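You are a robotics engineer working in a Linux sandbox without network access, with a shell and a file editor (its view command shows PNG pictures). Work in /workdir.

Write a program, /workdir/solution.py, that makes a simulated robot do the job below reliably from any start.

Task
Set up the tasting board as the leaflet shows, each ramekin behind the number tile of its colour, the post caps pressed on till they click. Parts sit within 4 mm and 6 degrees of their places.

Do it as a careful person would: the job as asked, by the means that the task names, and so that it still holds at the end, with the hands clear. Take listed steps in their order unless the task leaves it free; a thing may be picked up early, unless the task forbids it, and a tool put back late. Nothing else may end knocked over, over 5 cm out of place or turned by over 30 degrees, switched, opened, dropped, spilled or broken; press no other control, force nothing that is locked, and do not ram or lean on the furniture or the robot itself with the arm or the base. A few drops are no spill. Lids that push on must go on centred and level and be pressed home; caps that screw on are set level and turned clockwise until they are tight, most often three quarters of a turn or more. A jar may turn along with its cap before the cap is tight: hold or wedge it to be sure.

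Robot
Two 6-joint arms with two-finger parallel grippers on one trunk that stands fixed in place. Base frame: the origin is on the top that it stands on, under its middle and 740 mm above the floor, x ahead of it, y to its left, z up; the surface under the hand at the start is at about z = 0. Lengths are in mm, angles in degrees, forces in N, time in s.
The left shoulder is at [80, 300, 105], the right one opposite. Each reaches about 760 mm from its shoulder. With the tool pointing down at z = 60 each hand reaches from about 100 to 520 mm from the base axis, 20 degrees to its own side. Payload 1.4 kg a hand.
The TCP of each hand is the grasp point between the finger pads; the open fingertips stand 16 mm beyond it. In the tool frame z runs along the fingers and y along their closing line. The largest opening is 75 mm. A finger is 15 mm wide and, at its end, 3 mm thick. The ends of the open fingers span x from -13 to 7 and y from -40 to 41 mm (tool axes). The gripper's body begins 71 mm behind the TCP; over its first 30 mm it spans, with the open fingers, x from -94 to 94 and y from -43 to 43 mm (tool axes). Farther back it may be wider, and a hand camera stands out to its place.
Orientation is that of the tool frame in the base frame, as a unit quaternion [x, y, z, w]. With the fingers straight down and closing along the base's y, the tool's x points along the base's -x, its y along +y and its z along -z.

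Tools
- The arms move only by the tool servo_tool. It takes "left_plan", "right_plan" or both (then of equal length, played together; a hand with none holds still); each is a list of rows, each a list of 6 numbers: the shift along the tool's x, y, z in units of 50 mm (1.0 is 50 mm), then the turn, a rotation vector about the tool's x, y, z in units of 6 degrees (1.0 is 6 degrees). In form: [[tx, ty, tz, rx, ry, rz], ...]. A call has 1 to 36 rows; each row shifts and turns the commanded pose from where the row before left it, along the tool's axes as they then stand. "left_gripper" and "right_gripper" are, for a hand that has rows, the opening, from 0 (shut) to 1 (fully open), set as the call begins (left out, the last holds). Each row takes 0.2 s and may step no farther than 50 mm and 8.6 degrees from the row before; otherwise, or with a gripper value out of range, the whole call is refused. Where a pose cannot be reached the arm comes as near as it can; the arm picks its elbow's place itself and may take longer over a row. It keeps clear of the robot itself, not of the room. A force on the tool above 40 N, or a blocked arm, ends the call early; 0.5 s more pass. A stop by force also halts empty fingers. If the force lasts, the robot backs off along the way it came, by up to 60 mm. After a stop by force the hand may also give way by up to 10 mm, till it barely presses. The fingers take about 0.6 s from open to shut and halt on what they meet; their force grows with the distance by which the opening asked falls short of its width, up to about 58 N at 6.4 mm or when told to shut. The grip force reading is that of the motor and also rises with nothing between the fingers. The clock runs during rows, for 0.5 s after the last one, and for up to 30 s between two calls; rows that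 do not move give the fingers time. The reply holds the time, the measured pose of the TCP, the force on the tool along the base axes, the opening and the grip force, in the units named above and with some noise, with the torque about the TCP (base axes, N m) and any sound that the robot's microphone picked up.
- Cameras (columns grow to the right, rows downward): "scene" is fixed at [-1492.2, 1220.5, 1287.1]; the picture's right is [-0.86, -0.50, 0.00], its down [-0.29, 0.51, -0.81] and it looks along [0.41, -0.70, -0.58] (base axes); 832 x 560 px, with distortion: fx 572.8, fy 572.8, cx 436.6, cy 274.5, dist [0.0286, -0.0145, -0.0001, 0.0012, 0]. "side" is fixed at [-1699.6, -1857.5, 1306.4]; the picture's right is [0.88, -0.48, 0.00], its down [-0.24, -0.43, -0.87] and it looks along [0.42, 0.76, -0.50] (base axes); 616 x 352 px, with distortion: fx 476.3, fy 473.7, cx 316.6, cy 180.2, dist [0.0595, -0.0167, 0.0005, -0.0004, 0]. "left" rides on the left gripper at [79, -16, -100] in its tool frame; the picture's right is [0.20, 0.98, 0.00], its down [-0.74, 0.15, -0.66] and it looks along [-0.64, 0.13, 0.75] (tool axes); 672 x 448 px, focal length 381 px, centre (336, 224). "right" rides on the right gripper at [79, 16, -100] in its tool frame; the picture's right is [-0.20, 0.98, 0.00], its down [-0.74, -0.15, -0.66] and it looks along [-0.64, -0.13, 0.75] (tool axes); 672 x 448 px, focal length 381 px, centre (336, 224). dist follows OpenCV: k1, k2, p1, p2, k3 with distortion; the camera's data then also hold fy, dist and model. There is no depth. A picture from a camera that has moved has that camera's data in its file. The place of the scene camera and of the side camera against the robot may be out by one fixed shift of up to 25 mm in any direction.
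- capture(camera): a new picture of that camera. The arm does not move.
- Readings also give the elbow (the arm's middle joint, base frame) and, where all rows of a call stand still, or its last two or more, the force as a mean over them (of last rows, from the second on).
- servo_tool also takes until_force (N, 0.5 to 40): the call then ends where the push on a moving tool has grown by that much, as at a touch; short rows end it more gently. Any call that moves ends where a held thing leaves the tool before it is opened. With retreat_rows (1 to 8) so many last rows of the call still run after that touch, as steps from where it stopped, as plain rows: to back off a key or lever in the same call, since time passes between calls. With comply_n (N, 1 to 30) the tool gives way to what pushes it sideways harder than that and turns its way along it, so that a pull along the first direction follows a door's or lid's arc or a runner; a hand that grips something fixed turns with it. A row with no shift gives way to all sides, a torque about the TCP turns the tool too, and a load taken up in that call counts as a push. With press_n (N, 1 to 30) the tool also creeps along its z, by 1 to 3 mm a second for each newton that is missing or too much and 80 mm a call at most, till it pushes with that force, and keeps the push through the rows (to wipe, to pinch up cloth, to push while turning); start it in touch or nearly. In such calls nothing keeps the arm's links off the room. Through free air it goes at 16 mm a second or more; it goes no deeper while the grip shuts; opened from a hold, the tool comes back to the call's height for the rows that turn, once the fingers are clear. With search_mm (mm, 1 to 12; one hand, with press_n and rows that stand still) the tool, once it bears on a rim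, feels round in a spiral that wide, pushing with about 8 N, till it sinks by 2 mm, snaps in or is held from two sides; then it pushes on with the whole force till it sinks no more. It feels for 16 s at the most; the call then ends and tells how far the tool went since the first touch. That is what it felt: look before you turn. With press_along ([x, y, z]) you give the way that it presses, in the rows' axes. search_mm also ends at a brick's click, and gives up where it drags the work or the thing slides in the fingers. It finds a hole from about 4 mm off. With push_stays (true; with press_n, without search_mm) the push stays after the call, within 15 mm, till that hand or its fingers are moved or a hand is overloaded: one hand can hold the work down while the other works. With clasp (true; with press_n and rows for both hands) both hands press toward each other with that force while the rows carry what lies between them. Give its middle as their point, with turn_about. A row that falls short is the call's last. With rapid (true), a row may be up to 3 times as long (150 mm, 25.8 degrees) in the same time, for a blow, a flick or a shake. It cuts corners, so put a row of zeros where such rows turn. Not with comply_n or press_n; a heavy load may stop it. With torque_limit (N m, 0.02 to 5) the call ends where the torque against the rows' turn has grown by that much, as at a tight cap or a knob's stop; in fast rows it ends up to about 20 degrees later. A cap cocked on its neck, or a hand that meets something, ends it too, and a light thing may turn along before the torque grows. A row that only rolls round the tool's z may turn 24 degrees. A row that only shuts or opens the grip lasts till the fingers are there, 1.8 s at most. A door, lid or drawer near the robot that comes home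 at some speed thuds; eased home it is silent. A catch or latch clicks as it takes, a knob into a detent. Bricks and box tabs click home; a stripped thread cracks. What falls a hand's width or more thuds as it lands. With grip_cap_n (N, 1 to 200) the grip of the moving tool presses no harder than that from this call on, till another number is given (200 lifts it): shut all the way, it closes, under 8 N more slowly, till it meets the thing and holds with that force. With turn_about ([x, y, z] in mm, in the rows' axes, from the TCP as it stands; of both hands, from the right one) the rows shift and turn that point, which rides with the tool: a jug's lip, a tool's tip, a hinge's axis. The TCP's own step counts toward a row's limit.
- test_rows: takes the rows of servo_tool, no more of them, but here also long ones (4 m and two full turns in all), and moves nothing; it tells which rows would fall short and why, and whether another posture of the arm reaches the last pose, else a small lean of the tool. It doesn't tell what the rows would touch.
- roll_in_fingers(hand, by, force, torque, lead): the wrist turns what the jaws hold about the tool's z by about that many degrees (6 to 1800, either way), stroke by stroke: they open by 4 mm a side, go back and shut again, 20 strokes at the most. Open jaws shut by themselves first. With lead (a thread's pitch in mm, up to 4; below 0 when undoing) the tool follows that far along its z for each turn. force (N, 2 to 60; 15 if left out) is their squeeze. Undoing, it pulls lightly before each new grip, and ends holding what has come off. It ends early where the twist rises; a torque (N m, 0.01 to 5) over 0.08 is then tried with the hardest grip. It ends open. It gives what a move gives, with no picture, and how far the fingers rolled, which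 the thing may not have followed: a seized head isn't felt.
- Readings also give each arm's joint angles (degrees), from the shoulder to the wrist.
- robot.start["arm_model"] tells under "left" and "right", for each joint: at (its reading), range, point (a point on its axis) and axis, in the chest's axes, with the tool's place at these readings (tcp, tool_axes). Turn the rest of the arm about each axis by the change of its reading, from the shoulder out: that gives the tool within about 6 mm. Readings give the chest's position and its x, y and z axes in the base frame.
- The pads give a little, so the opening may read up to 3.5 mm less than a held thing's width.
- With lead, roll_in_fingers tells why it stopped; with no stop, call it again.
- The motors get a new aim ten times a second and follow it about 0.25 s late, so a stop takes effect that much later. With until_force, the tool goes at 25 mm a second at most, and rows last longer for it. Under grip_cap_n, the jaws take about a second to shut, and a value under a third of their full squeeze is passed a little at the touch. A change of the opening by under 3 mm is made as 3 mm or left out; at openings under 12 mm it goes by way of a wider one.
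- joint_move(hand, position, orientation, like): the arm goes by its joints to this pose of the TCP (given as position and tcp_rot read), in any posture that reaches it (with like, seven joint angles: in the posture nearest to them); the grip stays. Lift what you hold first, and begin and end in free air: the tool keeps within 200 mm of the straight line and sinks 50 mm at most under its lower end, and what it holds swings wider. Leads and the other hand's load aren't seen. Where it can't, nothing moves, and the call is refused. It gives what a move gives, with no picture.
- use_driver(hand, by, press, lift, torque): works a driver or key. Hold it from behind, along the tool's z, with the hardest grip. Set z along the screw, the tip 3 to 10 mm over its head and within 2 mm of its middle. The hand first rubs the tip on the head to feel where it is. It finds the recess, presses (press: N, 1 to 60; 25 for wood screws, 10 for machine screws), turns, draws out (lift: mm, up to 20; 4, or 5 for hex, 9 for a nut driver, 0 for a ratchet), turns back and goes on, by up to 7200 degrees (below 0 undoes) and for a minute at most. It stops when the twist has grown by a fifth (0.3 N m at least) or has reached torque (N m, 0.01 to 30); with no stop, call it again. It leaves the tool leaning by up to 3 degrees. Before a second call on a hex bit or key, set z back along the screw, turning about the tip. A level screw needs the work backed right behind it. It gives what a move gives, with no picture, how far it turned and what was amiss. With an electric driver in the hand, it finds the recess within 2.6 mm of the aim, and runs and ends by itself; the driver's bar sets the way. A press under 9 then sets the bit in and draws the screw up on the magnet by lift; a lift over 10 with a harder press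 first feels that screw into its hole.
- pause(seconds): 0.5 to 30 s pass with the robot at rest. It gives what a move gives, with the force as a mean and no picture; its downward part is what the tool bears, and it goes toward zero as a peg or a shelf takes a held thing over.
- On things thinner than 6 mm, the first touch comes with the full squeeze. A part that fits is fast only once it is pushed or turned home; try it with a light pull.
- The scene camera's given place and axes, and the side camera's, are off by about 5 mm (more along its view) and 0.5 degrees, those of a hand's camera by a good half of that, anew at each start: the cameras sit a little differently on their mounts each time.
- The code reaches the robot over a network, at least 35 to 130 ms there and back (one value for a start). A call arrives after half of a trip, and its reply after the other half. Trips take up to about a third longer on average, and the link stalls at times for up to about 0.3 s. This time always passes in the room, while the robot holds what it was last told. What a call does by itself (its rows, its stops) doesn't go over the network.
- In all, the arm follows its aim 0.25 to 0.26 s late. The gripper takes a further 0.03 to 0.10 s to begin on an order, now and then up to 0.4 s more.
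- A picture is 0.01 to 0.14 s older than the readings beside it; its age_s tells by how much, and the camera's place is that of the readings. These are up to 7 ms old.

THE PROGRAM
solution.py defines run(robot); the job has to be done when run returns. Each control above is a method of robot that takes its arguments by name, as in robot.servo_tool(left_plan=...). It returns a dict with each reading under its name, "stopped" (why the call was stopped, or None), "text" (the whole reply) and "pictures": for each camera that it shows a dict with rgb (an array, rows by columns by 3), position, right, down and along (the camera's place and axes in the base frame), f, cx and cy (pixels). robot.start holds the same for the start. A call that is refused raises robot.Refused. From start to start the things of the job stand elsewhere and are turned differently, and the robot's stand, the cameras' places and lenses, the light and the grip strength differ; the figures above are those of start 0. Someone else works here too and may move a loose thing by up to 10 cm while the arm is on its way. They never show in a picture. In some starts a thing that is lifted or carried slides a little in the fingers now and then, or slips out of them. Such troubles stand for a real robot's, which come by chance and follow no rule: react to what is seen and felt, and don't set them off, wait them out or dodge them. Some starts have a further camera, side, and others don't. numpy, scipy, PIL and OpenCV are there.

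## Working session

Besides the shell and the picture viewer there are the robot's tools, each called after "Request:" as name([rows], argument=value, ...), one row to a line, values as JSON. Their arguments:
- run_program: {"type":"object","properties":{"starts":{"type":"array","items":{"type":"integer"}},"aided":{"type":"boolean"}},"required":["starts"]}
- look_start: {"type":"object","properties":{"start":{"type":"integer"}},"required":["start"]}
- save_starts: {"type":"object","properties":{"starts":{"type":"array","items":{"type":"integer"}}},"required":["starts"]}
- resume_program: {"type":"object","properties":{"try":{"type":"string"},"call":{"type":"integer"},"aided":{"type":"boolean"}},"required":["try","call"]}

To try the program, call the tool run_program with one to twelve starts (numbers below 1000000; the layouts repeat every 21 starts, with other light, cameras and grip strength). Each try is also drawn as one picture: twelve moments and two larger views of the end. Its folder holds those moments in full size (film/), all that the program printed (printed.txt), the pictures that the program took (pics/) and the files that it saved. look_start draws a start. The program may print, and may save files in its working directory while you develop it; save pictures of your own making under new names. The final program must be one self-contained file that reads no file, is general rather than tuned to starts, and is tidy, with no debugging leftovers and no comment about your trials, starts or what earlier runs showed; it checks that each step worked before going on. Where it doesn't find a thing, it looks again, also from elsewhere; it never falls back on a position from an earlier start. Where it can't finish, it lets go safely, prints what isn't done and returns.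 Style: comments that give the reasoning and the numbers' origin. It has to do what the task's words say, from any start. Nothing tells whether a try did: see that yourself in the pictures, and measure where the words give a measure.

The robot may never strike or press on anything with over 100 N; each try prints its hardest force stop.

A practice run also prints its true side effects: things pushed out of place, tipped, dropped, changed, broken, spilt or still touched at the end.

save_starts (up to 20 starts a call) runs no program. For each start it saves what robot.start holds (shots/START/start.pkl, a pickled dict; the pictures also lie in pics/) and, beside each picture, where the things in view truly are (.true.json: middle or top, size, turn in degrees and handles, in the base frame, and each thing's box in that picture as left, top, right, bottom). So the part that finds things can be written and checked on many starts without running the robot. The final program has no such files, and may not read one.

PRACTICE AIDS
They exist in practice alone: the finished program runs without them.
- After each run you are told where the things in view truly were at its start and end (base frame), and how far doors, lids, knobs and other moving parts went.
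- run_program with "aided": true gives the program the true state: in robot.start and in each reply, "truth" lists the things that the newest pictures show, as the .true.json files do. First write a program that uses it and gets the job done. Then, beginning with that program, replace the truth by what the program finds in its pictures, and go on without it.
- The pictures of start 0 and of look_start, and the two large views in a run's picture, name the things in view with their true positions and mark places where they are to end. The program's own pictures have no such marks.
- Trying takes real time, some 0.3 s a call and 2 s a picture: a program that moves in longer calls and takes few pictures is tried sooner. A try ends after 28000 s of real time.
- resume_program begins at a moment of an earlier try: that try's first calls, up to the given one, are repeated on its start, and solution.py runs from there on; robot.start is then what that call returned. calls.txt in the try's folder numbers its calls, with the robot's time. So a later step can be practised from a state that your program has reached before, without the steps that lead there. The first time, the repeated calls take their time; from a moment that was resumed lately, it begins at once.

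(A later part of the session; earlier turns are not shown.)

```bash
cd /workdir; cat src/e_world.py src/f_plan.py
```

```text
from d_sight import *
from b_arm import Arm
from copy import copy


# ---------------------------------------------------------------- knowing where everything is

def doubt(shift, tilt, spin, lift=None):
    """Covariance of a pose from standard deviations: sideways and upward in mm, turns in degrees."""
    return np.diag(np.square([shift, shift, shift if lift is None else lift, tilt * DEG, tilt * DEG, spin * DEG]))


def carried(spread, T):
    """A covariance as it is seen from the pose T."""
    return adjoint(inv(T)) @ spread @ adjoint(inv(T)).T


class Thing:
    """Something with a pose T relative to its parent (None for the table), refined by the filter."""

    def __init__(self, kind, T, parent=None):
        self.kind, self.T, self.parent, self.shape = kind, T, parent, SHAPES.get(kind)
        self.slots, self.colour, self.lost = None, None, False

    def line(self):
        """The thing itself and all that it rests on or hangs from."""
        return [self] + (self.parent.line() if isinstance(self.parent, Thing) else [])


class Hand:
    """The true pose of a tool: its joint readings plus errors that the filter learns. Each joint
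    has an offset, a sag per N m of load, some backlash, and a remainder that changes as it moves;
    and the arm's foot, its parent, may sit a little shifted and tilted."""

    kind = "hand"
    SIGMAS = np.array([[0.6, 1.2, 1.5, 3.0, 1.6, 2.2], [0.08] * 6, [0.1] * 6, [0.08] * 6]) * DEG

    def __init__(self, world, arm):
        self.world, self.arm, self.name, self.chain = world, arm, arm.hand, arm.chain
        self.q, self.play, self.width = arm.q.copy(), np.zeros(6), arm.width
        self.now = self.factors(self.q)
        self.slots = world.grow(np.diag(self.SIGMAS.ravel() ** 2))
        world.errors[self.slots[12:18]] = -0.1 * DEG  # a link lags behind its motor
        foot = adjoint(pose(self.chain.base))
        self.parent = world.add(Thing("foot", np.eye(4)), foot @ doubt(12, 0.9, 0.1, 7) @ foot.T)

    def factors(self, q):
        load = self.chain.weight(q) - [0, 5, 5, 0, 0, 0]  # the usual load is part of the offset
        return np.array([np.ones(6), load, self.play, np.ones(6)])

    def error(self, factors):
        return (self.world.errors[self.slots].reshape(4, 6) * factors).sum(0)

    def true(self):
        return self.q + self.error(self.now)

    def readings(self, path):
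        """What the joints will read as they truly go through path."""
        out, at, play = [], self.true(), self.play
        for q in path:
            factors = self.factors(q - self.error(self.now))
            play = factors[2] = np.where(np.abs(q - at) > 0.02 * DEG, np.sign(q - at), play)
            out.append(np.where(np.abs(q - at) > 1e-6, q - self.error(factors), out[-1] if out else self.q))
            at = q
        return out

    def room(self, q):
        return self.chain.room(q - self.error(self.now))

    def fk(self, q):
        return self.parent.T @ self.chain.fk(q)

    def ik(self, T):
        return self.chain.ik(inv(self.parent.T) @ T)


class Eye:
    """A camera where it was for one picture: its hand as it then stood, and its mount."""

    kind = "eye"
    T = property(lambda self: self.camera.T)

    def __init__(self, hand, remainder):
        self.camera, self.slots, self.parent = hand.camera, hand.camera.slots, copy(hand)
        self.parent.slots = np.append(hand.slots[:18], remainder)


class World:
    """One Kalman filter over both arms' errors, both cameras' mounts and the poses of all things."""

    def __init__(self, arms, start):
        self.P, self.errors, self.things, self.hands = np.zeros((0, 0)), np.zeros(0), [], {}
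        self.rng = np.random.default_rng(1)
        self.spare = []
        self.remainders = [self.grow(np.zeros((6, 6))) for _ in range(24)]  # of the latest views
        for name, arm in arms.items():
            hand = self.hands[name] = Hand(self, arm)
            hand.mount = inv(arm.chain.fk(arm.q)) @ View(start["pictures"][name], name).told
            hand.camera = self.add(Thing("camera", hand.mount.copy(), hand), doubt(2.0, 0.25, 0.25, 3.2))
            # Whatever the errors are, the fingertips lie within some millimetres of their reading.
            self.measure(None, hand, arm.chain.fk(arm.q), np.diag([4.0 ** -2] * 3 + [0] * 3))

    def grow(self, spread):
        n, k = len(self.P), len(spread)
        self.P = np.block([[self.P, np.zeros((n, k))], [np.zeros((k, n)), spread]])
        self.errors = np.append(self.errors, np.zeros(k))
        return np.arange(n, n + k)

    def add(self, thing, spread):
        thing.slots = self.spare.pop() if self.spare else self.grow(spread)
        self.reset(thing, spread)
        self.things.append(thing)
        return thing

    def remove(self, thing):
        self.things.remove(thing)
        self.spare.append(thing.slots)

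    def reset(self, thing, spread):
        self.P[thing.slots], self.P[:, thing.slots] = 0, 0
        self.loosen(thing, spread)

    def loosen(self, thing, spread):
        self.P[np.ix_(thing.slots, thing.slots)] += spread

    def save(self):
        return self.P.copy(), self.errors.copy(), [(t, t.T) for t in self.things]

    def restore(self, saved):
        self.P, self.errors = saved[0].copy(), saved[1].copy()
        for thing, T in saved[2]:
            thing.T = T

    def all(self, kind):
        return [t for t in self.things if t.kind == kind]

    def where(self, thing):
        if thing is None:
            return np.eye(4)
        return thing.fk(thing.true()) if thing.kind == "hand" else self.where(thing.parent) @ thing.T

    def sensitivity(self, thing):
        """How the thing moves about the base's origin with each of the filter's unknowns."""
        if thing is None:
            return np.zeros((6, len(self.P)))
        S = self.sensitivity(thing.parent)
        if thing.kind == "hand":
            screws = adjoint(thing.parent.T) @ thing.chain.screws(thing.true())
            S[:, thing.slots] = np.tile(screws, 4) * thing.now.ravel()
        else:
            S[:, thing.slots] = adjoint(self.where(thing))
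        return S

    def between(self, frame, thing):
        """The thing's pose in that frame, and how it moves, in its own axes, with the unknowns."""
        T = self.where(thing)
        return inv(self.where(frame)) @ T, adjoint(inv(T)) @ (self.sensitivity(thing) - self.sensitivity(frame))

    def attach(self, thing, parent):
        """From now on the thing moves with that parent; where it is, and how surely, stays."""
        thing.T, H = self.between(parent, thing)
        thing.parent = parent
        self.P[thing.slots] = H @ self.P
        self.P[:, thing.slots] = self.P @ H.T

    def measure(self, frame, thing, T, information, pull=np.zeros(6)):
        """Takes in that the thing was found at T in that frame."""
        total = np.zeros(len(self.P))
        for _ in range(3):
            expected, H = self.between(frame, thing)
            gain = self.P @ H.T @ np.linalg.inv(information @ H @ self.P @ H.T + np.eye(6))
            change = gain @ (information @ (offset(expected, T) + H @ total) + pull) - total
            self.errors += change
            for other in self.things:
                other.T = other.T @ twist(change[other.slots])
            total += change
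            if np.abs(change).max() < 0.3:
                break
        self.P -= gain @ information @ (H @ self.P)
        self.P = (self.P + self.P.T) / 2

    def moved(self, hand, q):
        """New joint readings: backlash follows the motion, and the remainder is partly forgotten."""
        step = q - hand.q
        hand.play = (hand.play + step / (0.15 * DEG)).clip(-1, 1)
        keep = np.exp(-np.abs(step) / (8 * DEG) - np.abs(step).max() / (30 * DEG) - 0.02)
        slots = hand.slots[18:]
        self.errors[slots] *= keep
        self.P[slots] *= keep[:, None]
        self.P[:, slots] *= keep
        self.P[slots, slots] += (1 - keep ** 2) * Hand.SIGMAS[3] ** 2
        hand.q, hand.now = q.copy(), hand.factors(q)

    def placed(self, without=()):
        return [(t, t.shape, self.where(t)) for t in self.things
                if t.shape and t not in without and not any(u.lost for u in t.line())]

    def load(self, hand):
        return next((t for t in self.things if t.shape and t.parent is hand), None)

    def other(self, hand):
        return next(h for h in self.hands.values() if h is not hand)

    def body(self, hand, q=None, width=None):
        """The shapes of a hand and its arm, at true joint angles q; the upper arm comes last."""
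        q = hand.true() if q is None else q
        T, half = hand.fk(q), (hand.width if width is None else width) / 2
        return ([(hand, shapes[side], T @ pose(np.multiply.outer(half, [0, side, 0]))) for shapes in (FINGERS, SLIDES) for side in (-1, 1)]
                + [(hand, PALM, T), (hand.camera, CAMERA, T @ hand.camera.T)]
                + [(hand.parent, shape, hand.parent.T @ U) for shape, U in zip(LINKS, hand.chain.links(q))][::-1])

    def register(self, view):
        """Gives a new view a place of its own in the filter, so that it can be used later on."""
        hand = self.hands[view.hand]
        self.moved(hand, hand.chain.ik(view.told @ inv(hand.mount)))
        own, now = self.remainders.pop(0), hand.slots[18:]
        self.remainders.append(own)
        self.errors[own], self.P[own] = self.errors[now], self.P[now]
        self.P[:, own] = self.P[:, now]
        view.eye = Eye(hand, own)
        back = inv(self.where(view.eye))
        view.hands = [(owner, shape, back @ T) for h in self.hands.values() for owner, shape, T in self.body(h)
                      if owner not in (hand.camera, hand.parent)]
        return view

    def see_fingers(self, view):
        """The fingers show where the camera really sits on its hand."""
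        hand = self.hands[view.hand]
        both = Shape([Piece(p.corners + [0, side * hand.width / 2, 0]) for side in (-1, 1) for p in FINGERS[side].pieces])
        T, H = self.between(hand.camera, hand)
        others = Solids([item for item in view.hands if item[1] in SLIDES.values()])
        match = Match(view, both, T, H @ self.P @ H.T + doubt(0.3, 0.1, 0.1), others).run(self.rng)
        if match.share > 0.5:
            self.measure(hand.camera, hand, match.T, match.information / 2, match.pull / 2)
        return match

    def expect(self, view, thing, spread=0):
        """Readies a search for the thing in the view, where and as widely as the filter expects it."""
        T, H = self.between(view.eye, thing)
        back = inv(self.where(view.eye))
        others = Solids([(owner, shape, back @ U) for owner, shape, U in self.placed([thing])] + view.hands)
        return Match(view, thing.shape, T, H @ self.P @ H.T + spread, others)

    def accept(self, thing, match):
        trust = 0.02 if thing.kind == "leaflet" else 1  # its printed lines are easily mixed up
        self.measure(match.view.eye, thing, match.T, trust * match.information, trust * match.pull)

    def confirm(self, thing, views, most=5):
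        """Fits the thing in the views that show most of it. Returns the marks found and sought."""
        counts = [self.expect(view, thing).count for view in views]
        found = sought = 0
        for k in np.argsort(counts)[::-1][:most]:
            match = self.expect(views[k], thing).run(self.rng)
            if match.count >= 20:
                found, sought = found + match.found, sought + match.sought
                if match.share > 0.5 and match.surprise < 25:
                    self.accept(thing, match)
        return found, sought

    def sweep(self, shape, views, low, high, yaws, rest=np.eye(4), count=4):
        """The likeliest poses of a shape that rests anywhere between the corners low and high,
        turned anyhow within yaws: a coarse grid first, then ever finer tries round the best."""
        step, backs = 8, [inv(self.where(view.eye)) for view in views]
        taken = Solids(self.placed())
        arm = np.linalg.norm(apply(rest, shape.corners)[:, :2], axis=1).max()
        spin = np.arange(*yaws, min(0.4, 1.4 * step / arm)) if yaws[1] > yaws[0] else np.array(yaws[:1])
        seeds = np.stack(np.meshgrid(*[np.arange(a, b + 7 * step, 8 * step) for a, b in zip(low, high)], spin), -1).reshape(-1, 3)
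        shifts = np.stack(np.meshgrid(*[np.arange(-3.5, 4) * step] * 2, [0]), -1).reshape(-1, 3)
        for reach in (12, 7, 4):
            T = pose(seeds * [1, 1, 0], turn(2, seeds[:, 2])) @ rest
            score, worth = 0, 1
            for view, back in zip(views, backs):
                more = view.evidence(shape, back @ T, shifts @ back[:3, :3].T, reach)
                score, worth = score + more[0], worth + more[1]
            score = score / np.sqrt(worth)[:, None]
            best = np.argsort(-score.ravel())[:3000]
            tries, score = seeds[best // len(shifts)] + shifts[best % len(shifts)], score.ravel()[best]
            middles = pose(tries * [1, 1, 0], turn(2, tries[:, 2])) @ rest @ np.append(shape.centre, 1)
            peaks, free = [], (taken.gap(middles[:, :3]) > 0).all(0)
            while free.any() and len(peaks) < (count if reach == 4 else 8 * reach):
                peaks.append(free.argmax())
                free &= np.linalg.norm((tries - tries[peaks[-1]]) * [1, 1, arm], axis=1) > (30 if reach == 4 else reach)
            jitter = self.rng.standard_normal((40, 3)) * [1, 1, (len(spin) > 1) / arm] * reach / 3
            seeds, shifts = (tries[peaks, None] + jitter).reshape(-1, 3), np.zeros((1, 3))
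        return [(flat(x, y, 0, yaw) @ rest, s) for (x, y, yaw), s in zip(tries[peaks], score[peaks])]

    def choose(self, thing, places, spread, views):
        """Tries the thing at each of the places, give or take spread (in level axes), and leaves it
        at the one that the views bear out best. Returns the marks found and sought there."""
        before, results = self.save(), []
        for T in places:
            self.restore(before)
            thing.T = T
            self.reset(thing, carried(spread, pose(R=T[:3, :3])))
            found, sought = self.confirm(thing, views)
            results.append((found - 0.5 * sought, found, sought, self.save()))
        best = max(results, key=lambda result: result[0])
        self.restore(best[3])
        return best[1:3]
from e_world import *
from scipy.sparse.csgraph import shortest_path


# ---------------------------------------------------------------- planning

def raised(T, by):
    return shifted(T, np.multiply.outer(by, [0, 0, 1.0]))


class Space:
    """The room that one arm has among the things, the robot's own body and the other arm."""

    LEVER = np.array([500, 500, 400, 260, 190, 100])  # about how far a radian of each joint moves the hand

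    def __init__(self, world, hand, without=(), other=True, fence=True, extra=()):
        self.world, self.hand, self.load = world, hand, world.load(hand)
        placed = world.placed([self.load, *without]) + list(extra)
        feet = [(None, FOOT, h.parent.T @ pose(h.chain.base)) for h in world.hands.values()]
        self.solids = Solids(placed + feet + [(None, TRUNK, np.eye(4))])
        self.solids.bar([[0, 0, 1, 0]])
        self.solids.bar(Solids([(t, t.shape, t.T) for t in world.all("leaflet") if t.lost]).planes)
        if other:  # the robot would swerve by itself if its arms came much nearer
            self.solids.bar(Solids(world.body(world.other(hand))).planes, 18)
        if fence:  # away from the job's things, the neighbours' may stand; their jars are 75 mm tall
            self.solids.bar([[[-x, -y, 0, 45 - d], [0, 0, 1, -90]] for x, y, d in self.outline(placed + feet)])

    @staticmethod
    def outline(placed):
        """The lines round the piece of table that these things take up."""
        return ConvexHull(np.vstack([apply(T, shape.corners)[:, :2] for _, shape, T in placed])).equations

    def clearance(self, Q, width=None, reach=20):
        """Millimetres to spare in each posture. The fingers may come 3 mm nearer than the rest."""
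        parts = self.world.body(self.hand, Q, width)[:-1]
        if self.load and width is None:
            parts.append((self.load, self.load.shape, self.hand.fk(Q) @ self.load.T))
        spare = [3 * (shape not in FINGERS.values()) for _, shape, _ in parts]
        return np.min([self.solids.gaps(shape, T, reach + 3) - s for (_, shape, T), s in zip(parts, spare)], 0)

    def route(self, goal, height=0):
        """Postures to pass on the way to the goal, keeping 14 mm from everything except near the
        two ends, and by preference above that height. None if there is no way."""
        hand, rng = self.hand, self.world.rng
        ends = np.array([hand.true(), goal])
        tools, tight = hand.fk(ends), self.clearance(ends)

        def open_way(Q, margin):
            far = np.abs((Q[:, None] - ends) * self.LEVER).max(2)
            return self.clearance(Q, reach=margin) >= np.minimum(margin, (tight - 1 + 0.2 * far).min(1))

        nodes, verdicts = ends, {}
        for margin, count, scatter in ((14, 50, 1), (14, 150, 2), (8, 200, 2), (4, 300, 3)):
            more = [hand.ik(raised(tools, z)) for z in (15, 35, 70, 120)] + [ends - [0, a * DEG, 0, 0, 0, 0] for a in (5, 10, 20)]
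            share = rng.uniform(-0.2, 1.2, (count, 1)).clip(0, 1)
            noise = rng.standard_normal((count, 6)) * [3, 6, 8, 8, 4, 4] * scatter - [0, 10, 0, 0, 0, 0]
            more = np.vstack(more + [ends[0] + share * (ends[1] - ends[0]) + noise * DEG])
            more = more[hand.room(more) > 4]
            nodes = np.vstack([nodes, more[open_way(more, margin) & (hand.fk(more)[:, 2, 2] < -0.3)]])
            at = hand.fk(nodes)[:, :3, 3]
            low = (height - np.minimum.outer(at[:, 2], at[:, 2])).clip(0, None)
            cost = (30 + np.linalg.norm((nodes[:, None] - nodes) * self.LEVER, axis=2)
                    + low / 30 * np.linalg.norm(at[:, None, :2] - at[:, :2], axis=2))
            verdicts = {edge: True for edge, good in verdicts.items() if good}
            for _ in range(70):
                back, path = shortest_path(cost, "D", indices=1, return_predecessors=True)[1], [0]
                while path[-1] > 1 or len(path) == 1:
                    path.append(back[path[-1]])
                if path[-1] < 0:
                    break
                for i, j in zip(path, path[1:]):
                    if (i, j) not in verdicts:
                        steps = int(np.linalg.norm((nodes[i] - nodes[j]) * self.LEVER) / 8) + 2
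                        verdicts[i, j] = open_way(np.linspace(nodes[i], nodes[j], steps), margin).all()
                    if not verdicts[i, j]:
                        cost[i, j] = cost[j, i] = 0
                        break
                else:
                    return nodes[path[1:]]
        return None

    def vantages(self, target, near, far, count=1500):
        """Random free postures in which the camera has the target in the part of its picture that
        the fingers leave open, and the camera's pose in each."""
        hand, rng = self.hand, self.world.rng
        bearing = np.arctan2(*(target - hand.chain.base)[1::-1]) + rng.uniform(-1.6, 1.6, count)
        R = pointing(bearing, rng.uniform(-20, 55, count) * DEG, rng.normal(0, 0.25, count))
        ray = unit(rng.uniform([-0.6, -0.4, 1], [0.6, 0.2, 1], (count, 3))) * rng.uniform(near, far, (count, 1))
        fingers = Solids([(None, shape, inv(self.world.where(hand.camera)) @ T) for _, shape, T in self.world.body(hand)[:5]])
        keep = ~fingers.hide(np.zeros(3), ray, 9)
        Q = hand.ik(pose(target - (R @ apply(hand.camera.T, ray)[..., None])[..., 0], R)[keep])
        Q = Q[hand.room(Q) > 5]
        Q = np.vstack([hand.true(), Q[self.clearance(Q) > 14]])
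        return Q, hand.fk(Q) @ hand.camera.T


class Grip:
    """A way to hold a part: the fingers close level across that width, on the point at that height
    and shift from its middle, with the tool tipped by pitch towards the bearing."""

    def __init__(self, width, height, bearing, pitch, shift=0, cost=0):
        self.width, self.opening = width, width + 15
        # The pads' last 16 mm do the holding, so the point lies 8 mm beyond the TCP.
        self.tool = pose([shift, 0, height], pointing(bearing * DEG, pitch * DEG)) @ pose([0, 0, -8])
        # A slight pitch shows the camera most; a grip off the middle lets a long part droop.
        self.cost = cost + 0.04 * abs(pitch - 12) + 0.015 * abs(shift)


# The fingertips reach up to 9.6 mm below the point that they hold, which sets the heights.
GRIPS = {"ramekin": [Grip(52.7, 22, 0, p) for p in range(0, 56, 6)],
         "post": [Grip(20, 42, 0, p) for p in range(0, 56, 6)],
         "rail": [Grip(24, 11.5, 0, p, x) for p in range(0, 37, 6) for x in range(-100, 101, 25)],
         "cap": [Grip(20.6, 11.8, 0, p) for p in range(-20, 46, 5)],
         "spoon": [Grip(24, 114, 90, p) for p in range(0, 61, 5)] + [Grip(8, 87, 0, p) for p in range(0, 71, 5)],
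         "tile": [Grip(40, 26, 90, p) for p in range(0, 46, 5)]}
# In how many turns about its upright axis a part looks the same; 0 for round ones.
TURNS = {"ramekin": 0, "post": 4, "rail": 2, "cap": 0, "spoon": 2, "tile": 1}


def backed(tool, top):
    """Where the fingertips have come off a part with that top, going up and back."""
    way = [0, 0, 1] - tool[..., :3, 2]
    return shifted(tool, way / way[..., 2:] * np.maximum(top + 28 - tool[..., 2, 3:], 20))


def stances(space, part, T, rise, grips):
    """For each grip, how awkward it is to hold the part at the pose T, to lift it by rise and to
    come and go with open fingers, and the tool's pose for it; the cost is inf where it can't be done."""
    hand, turns = space.hand, TURNS[part.kind] or 24
    tools = T @ pose(R=turn(2, np.arange(turns)[:, None] * 2 * np.pi / turns)) @ [grip.tool for grip in grips]
    away = backed(tools, apply(T, part.shape.corners)[:, 2].max())
    Q = hand.ik(np.array([tools, (tools + away) / 2, away, raised(tools, rise / 2), raised(tools, rise)]))
    room, gap = hand.room(Q).min(0), np.zeros(tools.shape[:2])
    able = room > 5
    openings = np.broadcast_to([grip.opening for grip in grips], Q.shape[:-1])
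    gap[able] = space.clearance(Q[:, able].reshape(-1, 6), openings[:, able].ravel(), 8).reshape(5, -1).min(0)
    # An unbent wrist keeps its joints apart in what they do, and the hand out of the way.
    bent = 0.3 * np.abs(Q[0, ..., 5]) + np.abs(Q[0, ..., 4] - np.pi / 2)
    cost = np.where(able & (gap > 1), 0.1 * (14 - room).clip(0, None) + 0.3 * (8 - gap).clip(0, None) + bent, np.inf)
    return cost.min(0) + [grip.cost / 2 for grip in grips], tools[cost.argmin(0), np.arange(len(grips))]
```

```bash
cd /workdir; cat src/g_scout.py
```

```text
from f_plan import *
from scipy.optimize import linear_sum_assignment


# ---------------------------------------------------------------- moving about and looking

class Trouble(Exception):
    """A step did not go as planned."""


class Scout:
    """Moves the arms through free air and keeps the world's picture up to date."""

    # Where things are looked for: as far as the arms reach over the table.
    REGION = np.array([[80, -550], [750, 580]])
    # The share of its outline that a thing must show to count as found; small round ones fit more easily.
    SURE = {"board": 0.6, "leaflet": 0.5, "ramekin": 0.62, "cap": 0.85, "rail": 0.8, "tile stand": 0.77}

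    def __init__(self, robot):
        self.robot = robot
        self.world = World({name: Arm(robot, name) for name in HANDS}, robot.start)
        self.hands = list(self.world.hands.values())
        self.views = []

    def play(self, hand, action, *args, **more):
        """Runs one of the arm's actions and takes in the new readings."""
        getattr(hand.arm, action)(*args, **more)
        hand.width = hand.arm.width
        self.world.moved(hand, hand.arm.q)
        if hand.arm.stopped and hand.arm.stopped != "out of reach":
            raise Trouble(f"the {hand.name} arm stopped: {hand.arm.stopped}")

    def move(self, hand, path, **more):
        """Takes the true joint angles through path."""
        if not (hand.room(np.array(path)) > 0).all():
            raise Trouble(f"the {hand.name} arm can't reach")
        self.play(hand, "follow", hand.readings(path), **more)

    def slide(self, hand, tool, **more):
        """Takes the tool to that pose along a straight line."""
        start = self.world.where(hand)
        step = offset(start, tool)
        count = int(np.linalg.norm(step[:3]) / 15) + 1
        self.move(hand, [hand.ik(start @ twist(step * (k + 1) / count)) for k in range(count)], **more)

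    def travel(self, hand, goal, height=0, also=(), opening=None):
        """Goes round whatever is in the way, and sets the fingers to the opening. The other arm
        makes room if it has to, also for the further postures in also."""
        world, other = self.world, self.world.other(hand)
        wanted = np.array([goal, *also])
        if not (hand.room(wanted) > 0).all():
            raise Trouble(f"the {hand.name} arm can't reach")
        with_other, without = (Space(world, hand, other=k, fence=False).clearance(wanted, opening) for k in (True, False))
        crowded = with_other < without.clip(None, 10)
        path = None if crowded.any() else Space(world, hand).route(goal, height)
        if path is None and not world.load(other):
            alone = Space(world, hand, other=False).route(goal, height)
            if alone is not None:
                self.make_room(other, np.vstack([np.linspace(a, b, 4) for a, b in zip([hand.true(), *alone], alone)] + [wanted]))
                path = Space(world, hand).route(goal, height)
        if path is None:
            raise Trouble(f"the {hand.name} arm finds no way")
        self.move(hand, np.repeat(path, 2, 0)[:-1])  # a short rest at each corner, so that it isn't cut
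        if opening and abs(hand.width - opening) > 2:
            self.play(hand, "grip", opening)

    def make_room(self, hand, postures=()):
        """Draws an arm back over its own foot, clear of the other arm in all those postures."""
        world = self.world
        space, side = Space(world, hand), np.sign(hand.chain.base[1])
        for q in postures:
            space.solids.bar(Solids(world.body(world.other(hand), q)).planes, 25)
        Q = np.array([hand.ik(pose(hand.chain.base + turn(2, side * a * DEG) @ [r, 0, z], pointing(side * a * DEG, 18 * DEG)))
                      for a in (0, -20, 15, -40, 30, 50) for r in (240, 195) for z in (190, 160)])
        for q in Q[(hand.room(Q) > 4) & (space.clearance(Q) > 10)][:3]:
            path = Space(world, hand).route(q, 150)
            if path is not None:
                return self.move(hand, np.repeat(path, 2, 0)[:-1])
        raise Trouble(f"the {hand.name} arm can't make room")

    def snap(self, hand):
        return self.world.register(View(self.robot.capture(camera=hand.name)["pictures"][hand.name], hand.name))

    def look(self, hand):
        """Takes a picture and fits all that it shows, large things first, as they tell where the
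        camera is. Returns each thing's match."""
        world, view = self.world, self.snap(hand)
        for old in self.views[:-2]:
            old.cache.clear()
        self.views = self.views[-19:] + [view]
        back = inv(world.where(view.eye))
        near = []
        for thing, shape, T in world.placed(world.all("leaflet")):
            centre = apply(back @ T, shape.centre)
            if -shape.radius < centre[2] < 420 + shape.radius and np.hypot(*centre[:2]) < centre[2] + 1.5 * shape.radius:
                near.append((world.expect(view, thing).votes.sum() * (0.1 if thing.line()[-1].parent else 1), thing))
        return {thing: self.track(view, thing) for size, thing in sorted(near, key=lambda item: -item[0]) if size > 1}

    def slack(self, thing):
        """How far a thing may have gone unnoticed: slid in the fingers, shaken in its seat or nudged."""
        if isinstance(thing.parent, Hand):
            return carried(np.diag(np.square([3, 0.2, 3, 0.01, 0.1, 0.01])), thing.T)
        spin = thing.kind not in ("ramekin", "cap") or thing.T[2, 2] < 0.9
        return carried(doubt(0.8, 2, 3 * spin, 0.8) if thing.parent else doubt(4, 0.05, 2 * spin, 0.05), pose(R=thing.T[:3, :3]))

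    def track(self, view, thing):
        """Fits a thing where it is expected, or else near there."""
        world = self.world
        world.loosen(thing, 1e-4 * self.slack(thing))  # nothing is ever known for good
        match = world.expect(view, thing).run(world.rng)
        if match.sought > 12 and (match.share < 0.7 or match.surprise > 12):
            wide = world.expect(view, thing, self.slack(thing)).run(world.rng)
            better = wide.found > match.found + 0.12 * wide.sought + 3 or match.surprise > 20
            if better and wide.share > 0.62 and wide.surprise < 20 and wide.found > 25:
                world.loosen(thing, self.slack(thing))
                match = wide
        match.good = match.share > 0.5 and match.found > 10 and match.surprise < 25
        if match.good:
            world.accept(thing, match)
        return match

    def peer(self, target, worth, near, far, hands):
        """Looks at the target from the posture that is worth most. worth(camera, visible) rates a
        camera pose, where visible(points) tells which of them it would show."""
        world, choices = self.world, []
        for hand in hands:
            Q, cameras = Space(world, hand).vantages(target, near, far)
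            solids = Solids(world.placed() + world.body(world.other(hand)))
            own = Solids([(None, shape, inv(world.where(hand.camera)) @ T) for _, shape, T in world.body(hand)[:5]])
            for q, camera in zip(Q[:80], cameras):
                def visible(points):
                    X = apply(inv(camera), points)
                    seen = self.views[-1].inside(self.views[-1].project(X), 20) & (X[:, 2] > 60)
                    seen[seen] = ~(own.hide(np.zeros(3), X[seen], 4) | solids.hide(camera[:3, 3], points[seen], -0.7))
                    return seen
                way = np.linalg.norm((q - hand.true()) * Space.LEVER)
                choices.append((worth(camera, visible) * (1 - way / 8000), hand, q))
        for value, hand, q in sorted(choices, key=lambda choice: -choice[0])[:3]:
            path = Space(world, hand).route(q, 150) if value > 0 else None
            if path is not None:
                self.move(hand, np.repeat(path, 2, 0)[:-1])
                return self.look(hand)
        return None

    def idle(self):
        return [hand for hand in self.hands if not self.world.load(hand)]

    def unseen(self, points, views):
        """Which of the points none of the views shows from near enough."""
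        solids, left = Solids(self.world.placed()), np.ones(len(points), bool)
        for view in views:
            camera = self.world.where(view.eye)
            X = apply(inv(camera), points)
            left &= ~(view.inside(view.project(X), 25) & (X[:, 2] > 60) & (X[:, 2] < 420)
                      & ~Solids(view.hands).hide(np.zeros(3), X, 6) & ~solids.hide(camera[:3, 3], points, 0))
        return left

    def locate(self, thing, views, region, yaws, rests):
        """Searches the views for a thing, along with what it holds, in each of the ways it may rest."""
        world, own = self.world, thing.shape
        thing.lost = True
        held = [Piece(apply(world.between(thing, t)[0], p.corners), p.smooth) for t in world.things if thing in t.line()[1:]
                for p in (STEM if t.kind == "spoon" else t.shape).pieces]
        thing.shape = Shape(own.pieces + held, own.rims) if held else own
        before, places = world.save(), []
        for rest in rests:
            round_ = thing.kind in ("ramekin", "cap") and abs(rest[2, 2]) > 0.9
            places += [T for T, _ in world.sweep(thing.shape, views, *region, [0, 0] if round_ else yaws, rest)]
        spread = doubt(4, 0.05, 2 * (not round_), 0.1) if len(rests) == 1 else doubt(4, 1.5, 3, 1)
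        found, sought = world.choose(thing, places, spread, views) if places else (0, 0)
        thing.shape, guess = own, thing.T
        thing.lost = found < max(25, self.SURE.get(thing.kind, 0.7) * sought)
        if thing.lost:
            world.restore(before)
        return guess, found / max(sought, 25)

    def find(self, thing, views, region, yaws, rests=(np.eye(4),)):
        """Locates a thing, and looks from elsewhere for as long as it isn't sure of it."""
        grid = np.stack(np.meshgrid(*[np.arange(a, b, 25) for a, b in region.T], [28]), -1).reshape(-1, 3)
        grid = grid[(Solids(self.world.placed([thing])).gap(grid) > 0).all(0)]
        views, thing.lost = list(views), True
        for attempt in range(9):
            guess, share = self.locate(thing, views, region, yaws, rests) if views else (None, 0)
            if not thing.lost:
                return views
            points = grid[self.unseen(grid, views)]
            if share > 0.5 and (attempt % 2 == 0 or not len(points)):
                points = apply(guess, thing.shape.skin[1][:, :3]) + [0, 0, 2]
            elif not len(points):
                points = grid
            about = self.world.rng.choice(points) if views else points.mean(0)
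            self.show(points, points[np.linalg.norm(points - about, axis=1) < 130].mean(0), views)
        raise Trouble(f"the {thing.kind} can't be found")

    def show(self, points, target, views):
        """Adds a view of the target that shows many of the points from near by."""
        def worth(camera, visible):
            return visible(points) @ (1 / np.linalg.norm(points - camera[:3, 3], axis=1).clip(250, None) ** 2)

        if self.peer(target, worth, 200, 380, self.idle()) is not None:
            views.append(self.views[-1])

    def survey(self):
        """Looks the table over from high up and finds all the things of the job."""
        world, views = self.world, []
        for hand in self.hands:
            world.see_fingers(world.register(View(self.robot.start["pictures"][hand.name], hand.name)))
        for hand in self.hands:  # straight up above all that is on the table; that high, the tool has to tip
            T = world.where(hand)
            out = turn(2, np.arctan2(*(T[:3, 3] - hand.chain.base)[1::-1]))
            self.slide(hand, pose([*T[:2, 3], 165], out @ turn(1, -8 * DEG) @ out.T @ T[:3, :3]))
            self.move(hand, [hand.ik(pose(hand.chain.base + [240, 0, 195], pointing(0, 15 * DEG)))])
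            self.play(hand, "grip", 3)
        for hand in self.hands:
            side = np.sign(hand.chain.base[1])
            for x, y, z, yaw, pitch in SURVEY:
                self.move(hand, [hand.chain.ik(pose([x, side * y, z], pointing(side * yaw * DEG, pitch * DEG))) + hand.error(hand.now)])
                views.append(self.snap(hand))
            world.see_fingers(views[-3])
        self.views = views[:]
        self.take_stock(views)

    def take_stock(self, views):
        world = self.world
        # The board ties the two arms together. Until it has, each arm's views are searched apart.
        facing = np.radians([-135, -45])  # its slots are towards the robot
        self.board = world.add(Thing("board", np.eye(4)), doubt(25, 0.05, 4, 0.1))
        self.board.lost = True
        places = [T for name in HANDS for T, _ in world.sweep(self.board.shape, [v for v in views if v.hand == name],
                                                              (200, -300), (650, 300), facing, count=2)]
        found, sought = world.choose(self.board, places, doubt(25, 0.05, 4, 0.1), views)
        self.board.lost = False
        if found < 0.55 * sought:
            raise Trouble("the board can't be found")
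        world.confirm(self.board, views, len(views))
        behind = apply(self.board.T, [0, 100, 0])[:2] + [[-60, -110], [60, 110]]
        leaflet = world.add(Thing("leaflet", self.board.T @ pose([0, 72, 0])), doubt(10, 0.05, 3, 0.1))
        views = self.find(leaflet, views, behind, heading(self.board.T) + np.radians([-15, 15]))
        for kind in ("rail", "tile stand", "post stand", "spoon stand") + ("ramekin",) * 4 + ("cap",) * 2:
            thing = world.add(Thing(kind, np.eye(4)), doubt(4, 0.05, 2, 0.1))
            for seat in SEATS.get(kind.removesuffix(" stand"), []) * kind.endswith(" stand"):
                world.add(Thing(kind.split()[0], seat, thing), doubt(0.4, 3 if kind == "spoon stand" else 0.7, 1.5, 0.2))
            views = self.find(thing, views, self.REGION, [-np.pi, 0])
        for spoon in world.all("spoon"):
            world.choose(spoon, [spoon.T @ flat(0, 0, 0, a * DEG) for a in (0, 45, 90, -45)], doubt(0.4, 3, 15, 0.2), views)
        for kind in ("ramekin", "tile"):
            self.tell_colours(world.all(kind), views)

    def tint(self, thing, views):
        """How much greener and bluer than red the sides of the thing look (log ratios)."""
        world, pixels = self.world, [(1, 1, 1)]
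        points = thing.shape.pieces[-1].skin(3)
        points = points[(points[:, 2] > 12) & (points[:, 2] < 30)]
        for view in views:
            back = inv(world.where(view.eye))
            T = back @ world.where(thing)
            X = apply(T, points[~thing.shape.solid.hide(inv(T)[:3, 3], points, -0.5)])
            X = X[view.inside(view.project(X)) & (X[:, 2] > 30)]
            others = Solids([(owner, shape, back @ U) for owner, shape, U in world.placed([thing])] + view.hands)
            u, v = view.project(X[~others.hide(np.zeros(3), X, 2)]).round().astype(int).T
            pixels += list(view.rgb[v, u])
        pixels = np.log(np.array(pixels) + 8.0)
        return np.median(pixels[:, 1:] - pixels[:, :1], 0)

    def tell_colours(self, things, views):
        """Gives each of four things the column of its colour. Taking off the mean of the four
        takes off the camera's colour cast."""
        tints = np.array([self.tint(thing, views) for thing in things])
        unlike = (((tints - tints.mean(0))[:, None] - (TINTS - TINTS.mean(0))) ** 2).sum(2)
        for k, column in zip(*linear_sum_assignment(unlike)):
            things[k].colour = int(column)


# The left tool's place, bearing and pitch for a first look at the table; the right one mirrors them.
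SURVEY = ((300, 200, 200, -35, 22), (300, 120, 190, -5, 15), (230, 130, 170, -75, 5),
          (205, 260, 170, -15, 10), (250, 380, 180, 30, 12), (290, 310, 200, 0, 22))
# The leaflet has red with tile 1 on the left, then yellow with 2, green with 3 and blue with 4.
TINTS = np.array([[-1.1, -1.2], [-0.3, -1.3], [0.2, -0.3], [0.1, 0.6]])
```

```bash
cd /workdir; cat src/h_job.py
```

```text
from g_scout import *
from heapq import heappop, heappush


# ---------------------------------------------------------------- the job

class Place:
    """Where a part can stand: at the pose T on a parent. On its way down it has to enter a hole,
    or go onto a peg, at each of the heights in gates."""

    def __init__(self, kind, parent, T, gates=(), colour=None):
        self.kind, self.parent, self.T, self.gates, self.colour = kind, parent, T, gates, colour
        self.rise = max(gates, default=0) + 12


# The points of each part that have to hit their mark, and by how many mm they may miss it.
AIMS = {"ramekin": ([[0, 0, 0]], 1.2), "post": ([[-7, -7, 0], [7, 7, 0]], 0.25),
        "rail": ([[-POST_X, 0, 0], [POST_X, 0, 0]], 0.6), "cap": ([[0, 0, 0]], 0.4),
        "spoon": ([[0, 0, 0]], 0.35), "tile": ([[-20, 0, 0], [20, 0, 0]], 0.25)}
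# How deep the parts sit in their stands.
SUNK = {"post": 14, "spoon": 27, "tile": 9}
# The ways in which a fallen part may come to rest: tipped by so many degrees, its axis that high.
RESTS = {kind: [pose([0, 0, z], turn(0, a * DEG)) @ pose([0, 0, -SHAPES[kind].centre[2] * (a != 0)]) for a, z in ways]
         for kind, ways in dict(ramekin=[(0, 0), (90, 26.7)], post=[(0, 0), (90, 10)], rail=[(0, 0)],
                                cap=[(0, 0), (90, 10.3)], spoon=[(90, 4)], tile=[(0, 0), (90, 3)]).items()}


class Job(Scout):
    def places(self):
        """The leaflet's steps, in its order."""
        board = self.board
        return {"ramekin": [Place("ramekin", board, flat(x, RECESS_Y, 16), (8,), k) for k, x in enumerate(COLUMNS)],
                "post": [Place("post", board, flat(x, RAIL_Y, 10), (14,)) for x in (-POST_X, POST_X)],
                "rail": [Place("rail", board, flat(0, RAIL_Y, 74), (22,))],
                "cap": [Place("cap", board, flat(x, RAIL_Y, 86), (10,)) for x in (-POST_X, POST_X)],
                "spoon": [Place("spoon", board, flat(x, RAIL_Y, 12), (74, 12)) for x in COLUMNS],
                "tile": [Place("tile", board, flat(x, SLOT_Y, 15), (9,), k) for k, x in enumerate(COLUMNS)]}

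    def goal(self, part, place, like=None):
        """The place's pose, turned as far as the part's symmetry allows towards the pose like."""
        T, turns = self.pose(place), TURNS[part.kind]
        R = T[:3, :3].T @ (self.world.where(part) if like is None else like)[:3, :3]
        spin = np.arctan2(R[1, 0] - R[0, 1], R[0, 0] + R[1, 1])
        return T @ flat(0, 0, 0, np.round(spin * turns / (2 * np.pi)) * 2 * np.pi / turns if turns else spin)

    def error(self, part, place):
        """The part's shift and turn from its place, in the place's axes."""
        return offset(self.goal(part, place), self.world.where(part))

    def sits(self, part, place):
        error = self.error(part, place)
        return not part.lost and np.linalg.norm(error[:3]) < 3 and np.linalg.norm(error[3:]) < 5 * DEG

    def pose(self, place):
        return self.world.where(place.parent) @ place.T

    def home(self, part):
        """The place that a part is in now."""
        sunk = (SUNK[part.kind],) if part.parent and part.parent.kind.endswith("stand") else ()
        return next((p for p in self.steps[part.kind] if self.sits(part, p)), Place(part.kind, part.parent, part.T, sunk))

    def stops(self, part):
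        """Places to put a part down on its way, to take it anew with another grip or hand."""
        world = self.world
        if part.kind == "spoon":  # it can't stand by itself, but it can be turned in its stand
            return [Place("spoon", world.all("spoon stand")[0], seat @ flat(0, 0, 0, a * DEG), (SUNK["spoon"],))
                    for seat in SEATS["spoon"] for a in (0, 45, 90, 135)]
        space = Space(world, self.hands[0], [part], other=False)
        T = np.array([flat(x, y, 0, heading(self.board.T)) for x in range(170, 480, 30) for y in range(-270, 280, 30)])
        gap = space.solids.gaps(part.shape, raised(T, 30), 40), Solids(world.placed([part])).gaps(part.shape, T, 40)
        T = T[(gap[0] > 5) & (gap[1] > 18)]
        return [Place(part.kind, None, U) for U in T[world.rng.permutation(len(T))[:30]]]

    def plan(self, kind):
        """Searches (A*) for the easiest series of carries that gets all parts of a kind to their
        places. Returns the first: hand, part, grip and where to; or None if they are all there."""
        world, parts, goals = self.world, self.world.all(kind), self.steps[kind]
        known, stops, done = {}, {}, set()

        def ways(place, others):
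            T = self.pose(place)
            near = frozenset(p for p in others if np.linalg.norm((self.pose(p) - T)[:3, 3]) < 170)
            if (place, near) not in known:
                extra = [(None, SHAPES[kind], self.pose(p)) for p in near]
                spaces = [Space(world, hand, parts, other=False, fence=False, extra=extra) for hand in self.hands]
                costs, tools = zip(*[stances(space, parts[0], T, place.rise, GRIPS[kind]) for space in spaces])
                known[place, near] = np.array(costs), np.array(tools)
            return known[place, near]

        def carries(i, state, places):
            others = state[:i] + state[i + 1:]
            take, tools = ways(state[i], others)
            for place in places if np.isfinite(take.min()) else ():
                if place is not state[i] and all(np.linalg.norm((self.pose(p) - self.pose(place))[:3, 3]) > 40 for p in others):
                    cost = take + ways(place, others)[0]
                    h, k = np.unravel_index(cost.argmin(), cost.shape)
                    grip = copy(GRIPS[kind][k])
                    grip.tool = inv(self.goal(parts[i], state[i])) @ tools[h, k]
                    if np.isfinite(cost[h, k]):  # any carry has its risk, and every gate adds to it
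                        yield cost[h, k] + 2.5 + len(place.gates), (self.hands[h], parts[i], grip, place)

        heap, count = [(0, 0, 0, tuple(self.home(part) for part in parts), None)], 0
        while heap and len(done) < 300:
            _, _, spent, state, first = heappop(heap)
            wrong = [place not in goals or place.colour != part.colour for part, place in zip(parts, state)]
            key = frozenset(zip((part.colour for part in parts), state))
            if not any(wrong):
                return first
            if key in done:
                continue
            done.add(key)
            for i, part in enumerate(parts):
                if wrong[i] or kind == "spoon":  # a spoon may have to move on to a hole farther off
                    options = list(carries(i, state, [p for p in goals if p.colour == part.colour]))
                    if wrong[i] and all(cost > 9 for cost, _ in options):
                        options += carries(i, state, stops.get(i) or stops.setdefault(i, self.stops(part)))
                    for cost, carry in options:
                        left, count = sum(wrong) - wrong[i] + (carry[3] not in goals), count + 1
                        heappush(heap, (spent + cost + 7 * left, count, spent + cost, state[:i] + (carry[3],) + state[i + 1:], first or carry))
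        raise Trouble(f"no way is found to get every {kind} to its place")

    def steer(self, hand, wanted, mm, deg, tries=3):
        """Corrects the tool's pose until it is that near to wanted()."""
        for _ in range(tries):
            error = offset(wanted(), self.world.where(hand))
            if np.linalg.norm(error[:3]) < mm and np.linalg.norm(error[3:]) < deg * DEG:
                return
            self.slide(hand, wanted(), mm=12)

    def check(self, hand, part):
        """Looks whether a part that is about to be taken is still there, and finds it if it isn't."""
        match = self.look(hand).get(part)
        if not (match and match.good):
            self.regain(part)
            raise Trouble(f"the {part.kind} wasn't where it had been")

    def regain(self, part):
        """Finds a part again, or the stand that holds it, within a hand's width and a bit."""
        root = part.line()[-1]
        middle = self.world.where(root)[:2, 3]
        self.find(root, self.views[-1:], middle + [[-130, -130], [130, 130]], heading(root.T) + np.radians([-60, 60]))

    def seek(self, part):
        """Finds a part that has fallen, however it lies, on the table or on the board."""
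        middle = apply(part.T, part.shape.centre)[:2]
        rests = [raised(rest, z) for rest in RESTS[part.kind] for z in (0, BOARD_TOP)]
        self.find(part, [], middle + [[-130, -130], [130, 130]], [-np.pi, np.pi], rests)

    def take(self, hand, part, grip):
        world = self.world
        tool = lambda: world.where(part) @ grip.tool
        away = lambda: backed(tool(), apply(world.where(part), part.shape.corners)[:, 2].max())
        rise = self.home(part).rise
        self.travel(hand, hand.ik(away()), 150, [hand.ik(tool())], grip.opening)
        self.check(hand, part)
        self.steer(hand, away, 4, 2)
        self.slide(hand, raised(tool(), 5), mm=16)
        self.check(hand, part)
        self.steer(hand, tool, 1.2, 1.2)
        self.play(hand, "grip", 0, 60)
        if not -5 < hand.width - grip.width < 3:
            self.let_go(hand, part, grip)
            raise Trouble(f"the fingers missed the {part.kind}")
        # The pads draw the part to their middle and square it up; a spoon's bowl may stay askew.
        stand = part.parent
        world.attach(part, hand)
        askew = (5 if part.kind == "spoon" else 0.5) * DEG
        world.loosen(part, carried(np.diag(np.square([0.3, 2, 0.3, 0.04, 0.01, 0.04])), part.T))
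        to_tool = adjoint(inv(grip.tool))
        world.measure(hand, part, inv(grip.tool), to_tool.T @ np.diag([0, 0.3 ** -2, 0, askew ** -2, 0, askew ** -2]) @ to_tool)
        self.slide(hand, world.where(part) @ pose([0, 0, rise]) @ inv(part.T), mm=8, free=False)
        self.play(hand, "ease")
        if stand:
            world.loosen(stand, 0.1 * self.slack(stand))

    def let_go(self, hand, part, grip):
        """Opens the fingers without a push left in the arm, and backs them off the part."""
        self.play(hand, "ease")
        self.play(hand, "grip", grip.opening)
        top = apply(self.world.where(part), part.shape.corners)[:, 2].max()
        self.slide(hand, backed(self.world.where(hand), top), mm=16)

    def blur(self, part, place):
        """The covariance, in the base's axes, of the least sure of the points that are to hit
        their mark, and that point in the part's frame."""
        H, R = self.world.between(place.parent, part)[1], self.world.where(part)[:3, :3]
        moves = [(R @ adjoint(pose(np.negative(key)))[:3] @ H, key) for key in AIMS[part.kind][0]]
        return max(((M @ self.world.P @ M.T, key) for M, key in moves), key=lambda item: item[0].trace())

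    def watch(self, hand, part, place, gate):
        """Has the other hand look at the part's foot and its mark from where that tells most."""
        spread, key = self.blur(part, place)
        foot, mark = apply(self.world.where(part), key), apply(raised(self.goal(part, place), gate), key)
        loop = ring(5 if part.kind == "spoon" else 8, 8)
        points = np.vstack([mark + loop + [0, 0, 0.5], foot + loop * 1.5 + [0, 0, 3], foot + loop * 1.5 + [0, 0, 10]])

        def worth(camera, visible):
            ray = mark - camera[:3, 3]
            across = (np.eye(3) - np.outer(unit(ray), unit(ray))) / (0.0007 ** 2 * ray @ ray)  # a quarter pixel
            left = np.linalg.inv(np.linalg.inv(spread + 0.04 * np.eye(3)) + across)
            return visible(points).mean() ** 2 / np.sqrt(left.diagonal() @ [1, 1, 0.3])

        return self.peer(mark, worth, 150, 330, [self.world.other(hand)])

    def landing(self, hand, part, place, height, joints, bias):
        """The posture, changed in those joints alone, that puts the part at that height over its place."""
        q, keys = hand.true(), np.array(AIMS[part.kind][0], float)
        goal = raised(self.goal(part, place), height)
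        marks = apply(goal, keys + bias)
        for _ in range(3):
            T = hand.fk(q) @ part.T
            points = apply(T, keys)
            J = np.array([hand.chain.jacobian(q, p) for p in points])
            A, b = [J[:, 2].mean(0)], [(marks - points)[:, 2].mean()]
            if len(joints) > 1:  # a degree of tilt counts as much as a tenth of a millimetre
                A += [*J[:, :2].reshape(-1, 6), *(6 * hand.chain.screws(q)[3:])]
                b += [*(marks - points)[:, :2].ravel(), *(6 * rotvec(goal[:3, :3] @ T[:3, :3].T))]
            q[joints] += np.linalg.lstsq(np.array(A)[:, joints], b, rcond=None)[0]
        return q, (marks - points)[:, :2]

    def enter(self, hand, part, place, gate, bias):
        """Aims the part with the wrist, whose joints move smoothly, and lowers it through a gate
        with the shoulder alone, as each further joint would add its own jerk. Tells if it went in."""
        world, tolerance = self.world, AIMS[part.kind][1]
        for _ in range(3):
            if np.abs(self.landing(hand, part, place, gate, [1], bias)[1]).max() < tolerance / 2.5:
                break
            q = self.landing(hand, part, place, gate, [1, 3, 4, 5], bias)[0]
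            q[1] = hand.true()[1]
            self.move(hand, [q])
        depth = min(gate + 1, 8)
        self.move(hand, [self.landing(hand, part, place, gate - depth, [1], bias)[0]], mm=2.5, free=False)
        return self.error(part, place)[2] < gate - 4

    def jolted(self, hand, part, place):
        """After a touch, the arm may have bent unseen, and the part and its place may have shifted."""
        self.world.P[hand.slots[18:], hand.slots[18:]] += (0.15 * DEG) ** 2
        self.world.loosen(part, 0.05 * self.slack(part))
        if place.parent:
            self.world.loosen(place.parent, 0.005 * self.slack(place.parent))

    def put(self, hand, part, grip, place):
        world = self.world
        grip.tool = inv(part.T)
        space = Space(world, hand, other=False, fence=False)
        costs, tools = stances(space, part, self.pose(place), place.rise, [grip])
        if np.isinf(costs[0]):
            raise Trouble(f"the {part.kind} can't be put there as it is held")
        like = tools[0] @ part.T
        over = lambda height: lambda: raised(self.goal(part, place, like), height) @ inv(part.T)
        self.travel(hand, hand.ik(over(place.rise)()), 0, [hand.ik(over(0)())])
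        world.loosen(part, 0.1 * self.slack(part))
        self.look(hand)
        for gate in place.gates:
            for attempt in range(8):
                self.steer(hand, over(gate + 4), 2, 1)
                self.look(hand)
                if AIMS[part.kind][1] < 1 or attempt:
                    self.watch(hand, part, place, gate)
                self.steer(hand, over(gate + 4), 3, 1.5)
                bias = np.zeros(3)
                if self.enter(hand, part, place, gate, bias):
                    break
                self.jolted(hand, part, place)
                self.look(hand)
                self.slide(hand, raised(world.where(hand), 6), mm=8, free=False)
                self.play(hand, "ease")
            else:
                raise Trouble(f"the {part.kind} doesn't go in")
        self.slide(hand, over(-1)(), mm=4, free=False)
        self.play(hand, "push", world.where(part)[:3, 3], 4)
        if part.kind == "cap" and place.parent:
            self.press(hand, part, place)
        self.jolted(hand, part, place)
        self.look(hand)
        world.attach(part, place.parent)
        self.let_go(hand, part, grip)
        world.loosen(part, self.slack(part))
        self.look(hand)

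    def press(self, hand, part, place):
        for newtons in (8, 14, 20, 26, 30):
            self.play(hand, "push", self.world.where(part)[:3, 3], newtons)
            if "click" in hand.arm.text:
                return

    def step(self, kind):
        for _ in range(4 * len(self.steps[kind]) + 4):
            try:
                self.recover()
                carry = self.plan(kind)
                if carry is None:
                    return True
                self.take(*carry[:3])
                self.put(*carry)
            except Trouble as trouble:
                self.trouble = trouble
        return False

    def recover(self):
        """Finds what has fallen."""
        world = self.world
        for hand in self.hands:
            part = world.load(hand)
            if part and hand.width < 2:
                world.attach(part, None)
                part.lost = True
            elif part:
                raise RuntimeError("held")
        for part in world.things:
            if part.lost:
                self.seek(part)

    def work(self):
        self.survey()
        self.steps = self.places()
        for kind in self.steps:
            self.step(kind)
```

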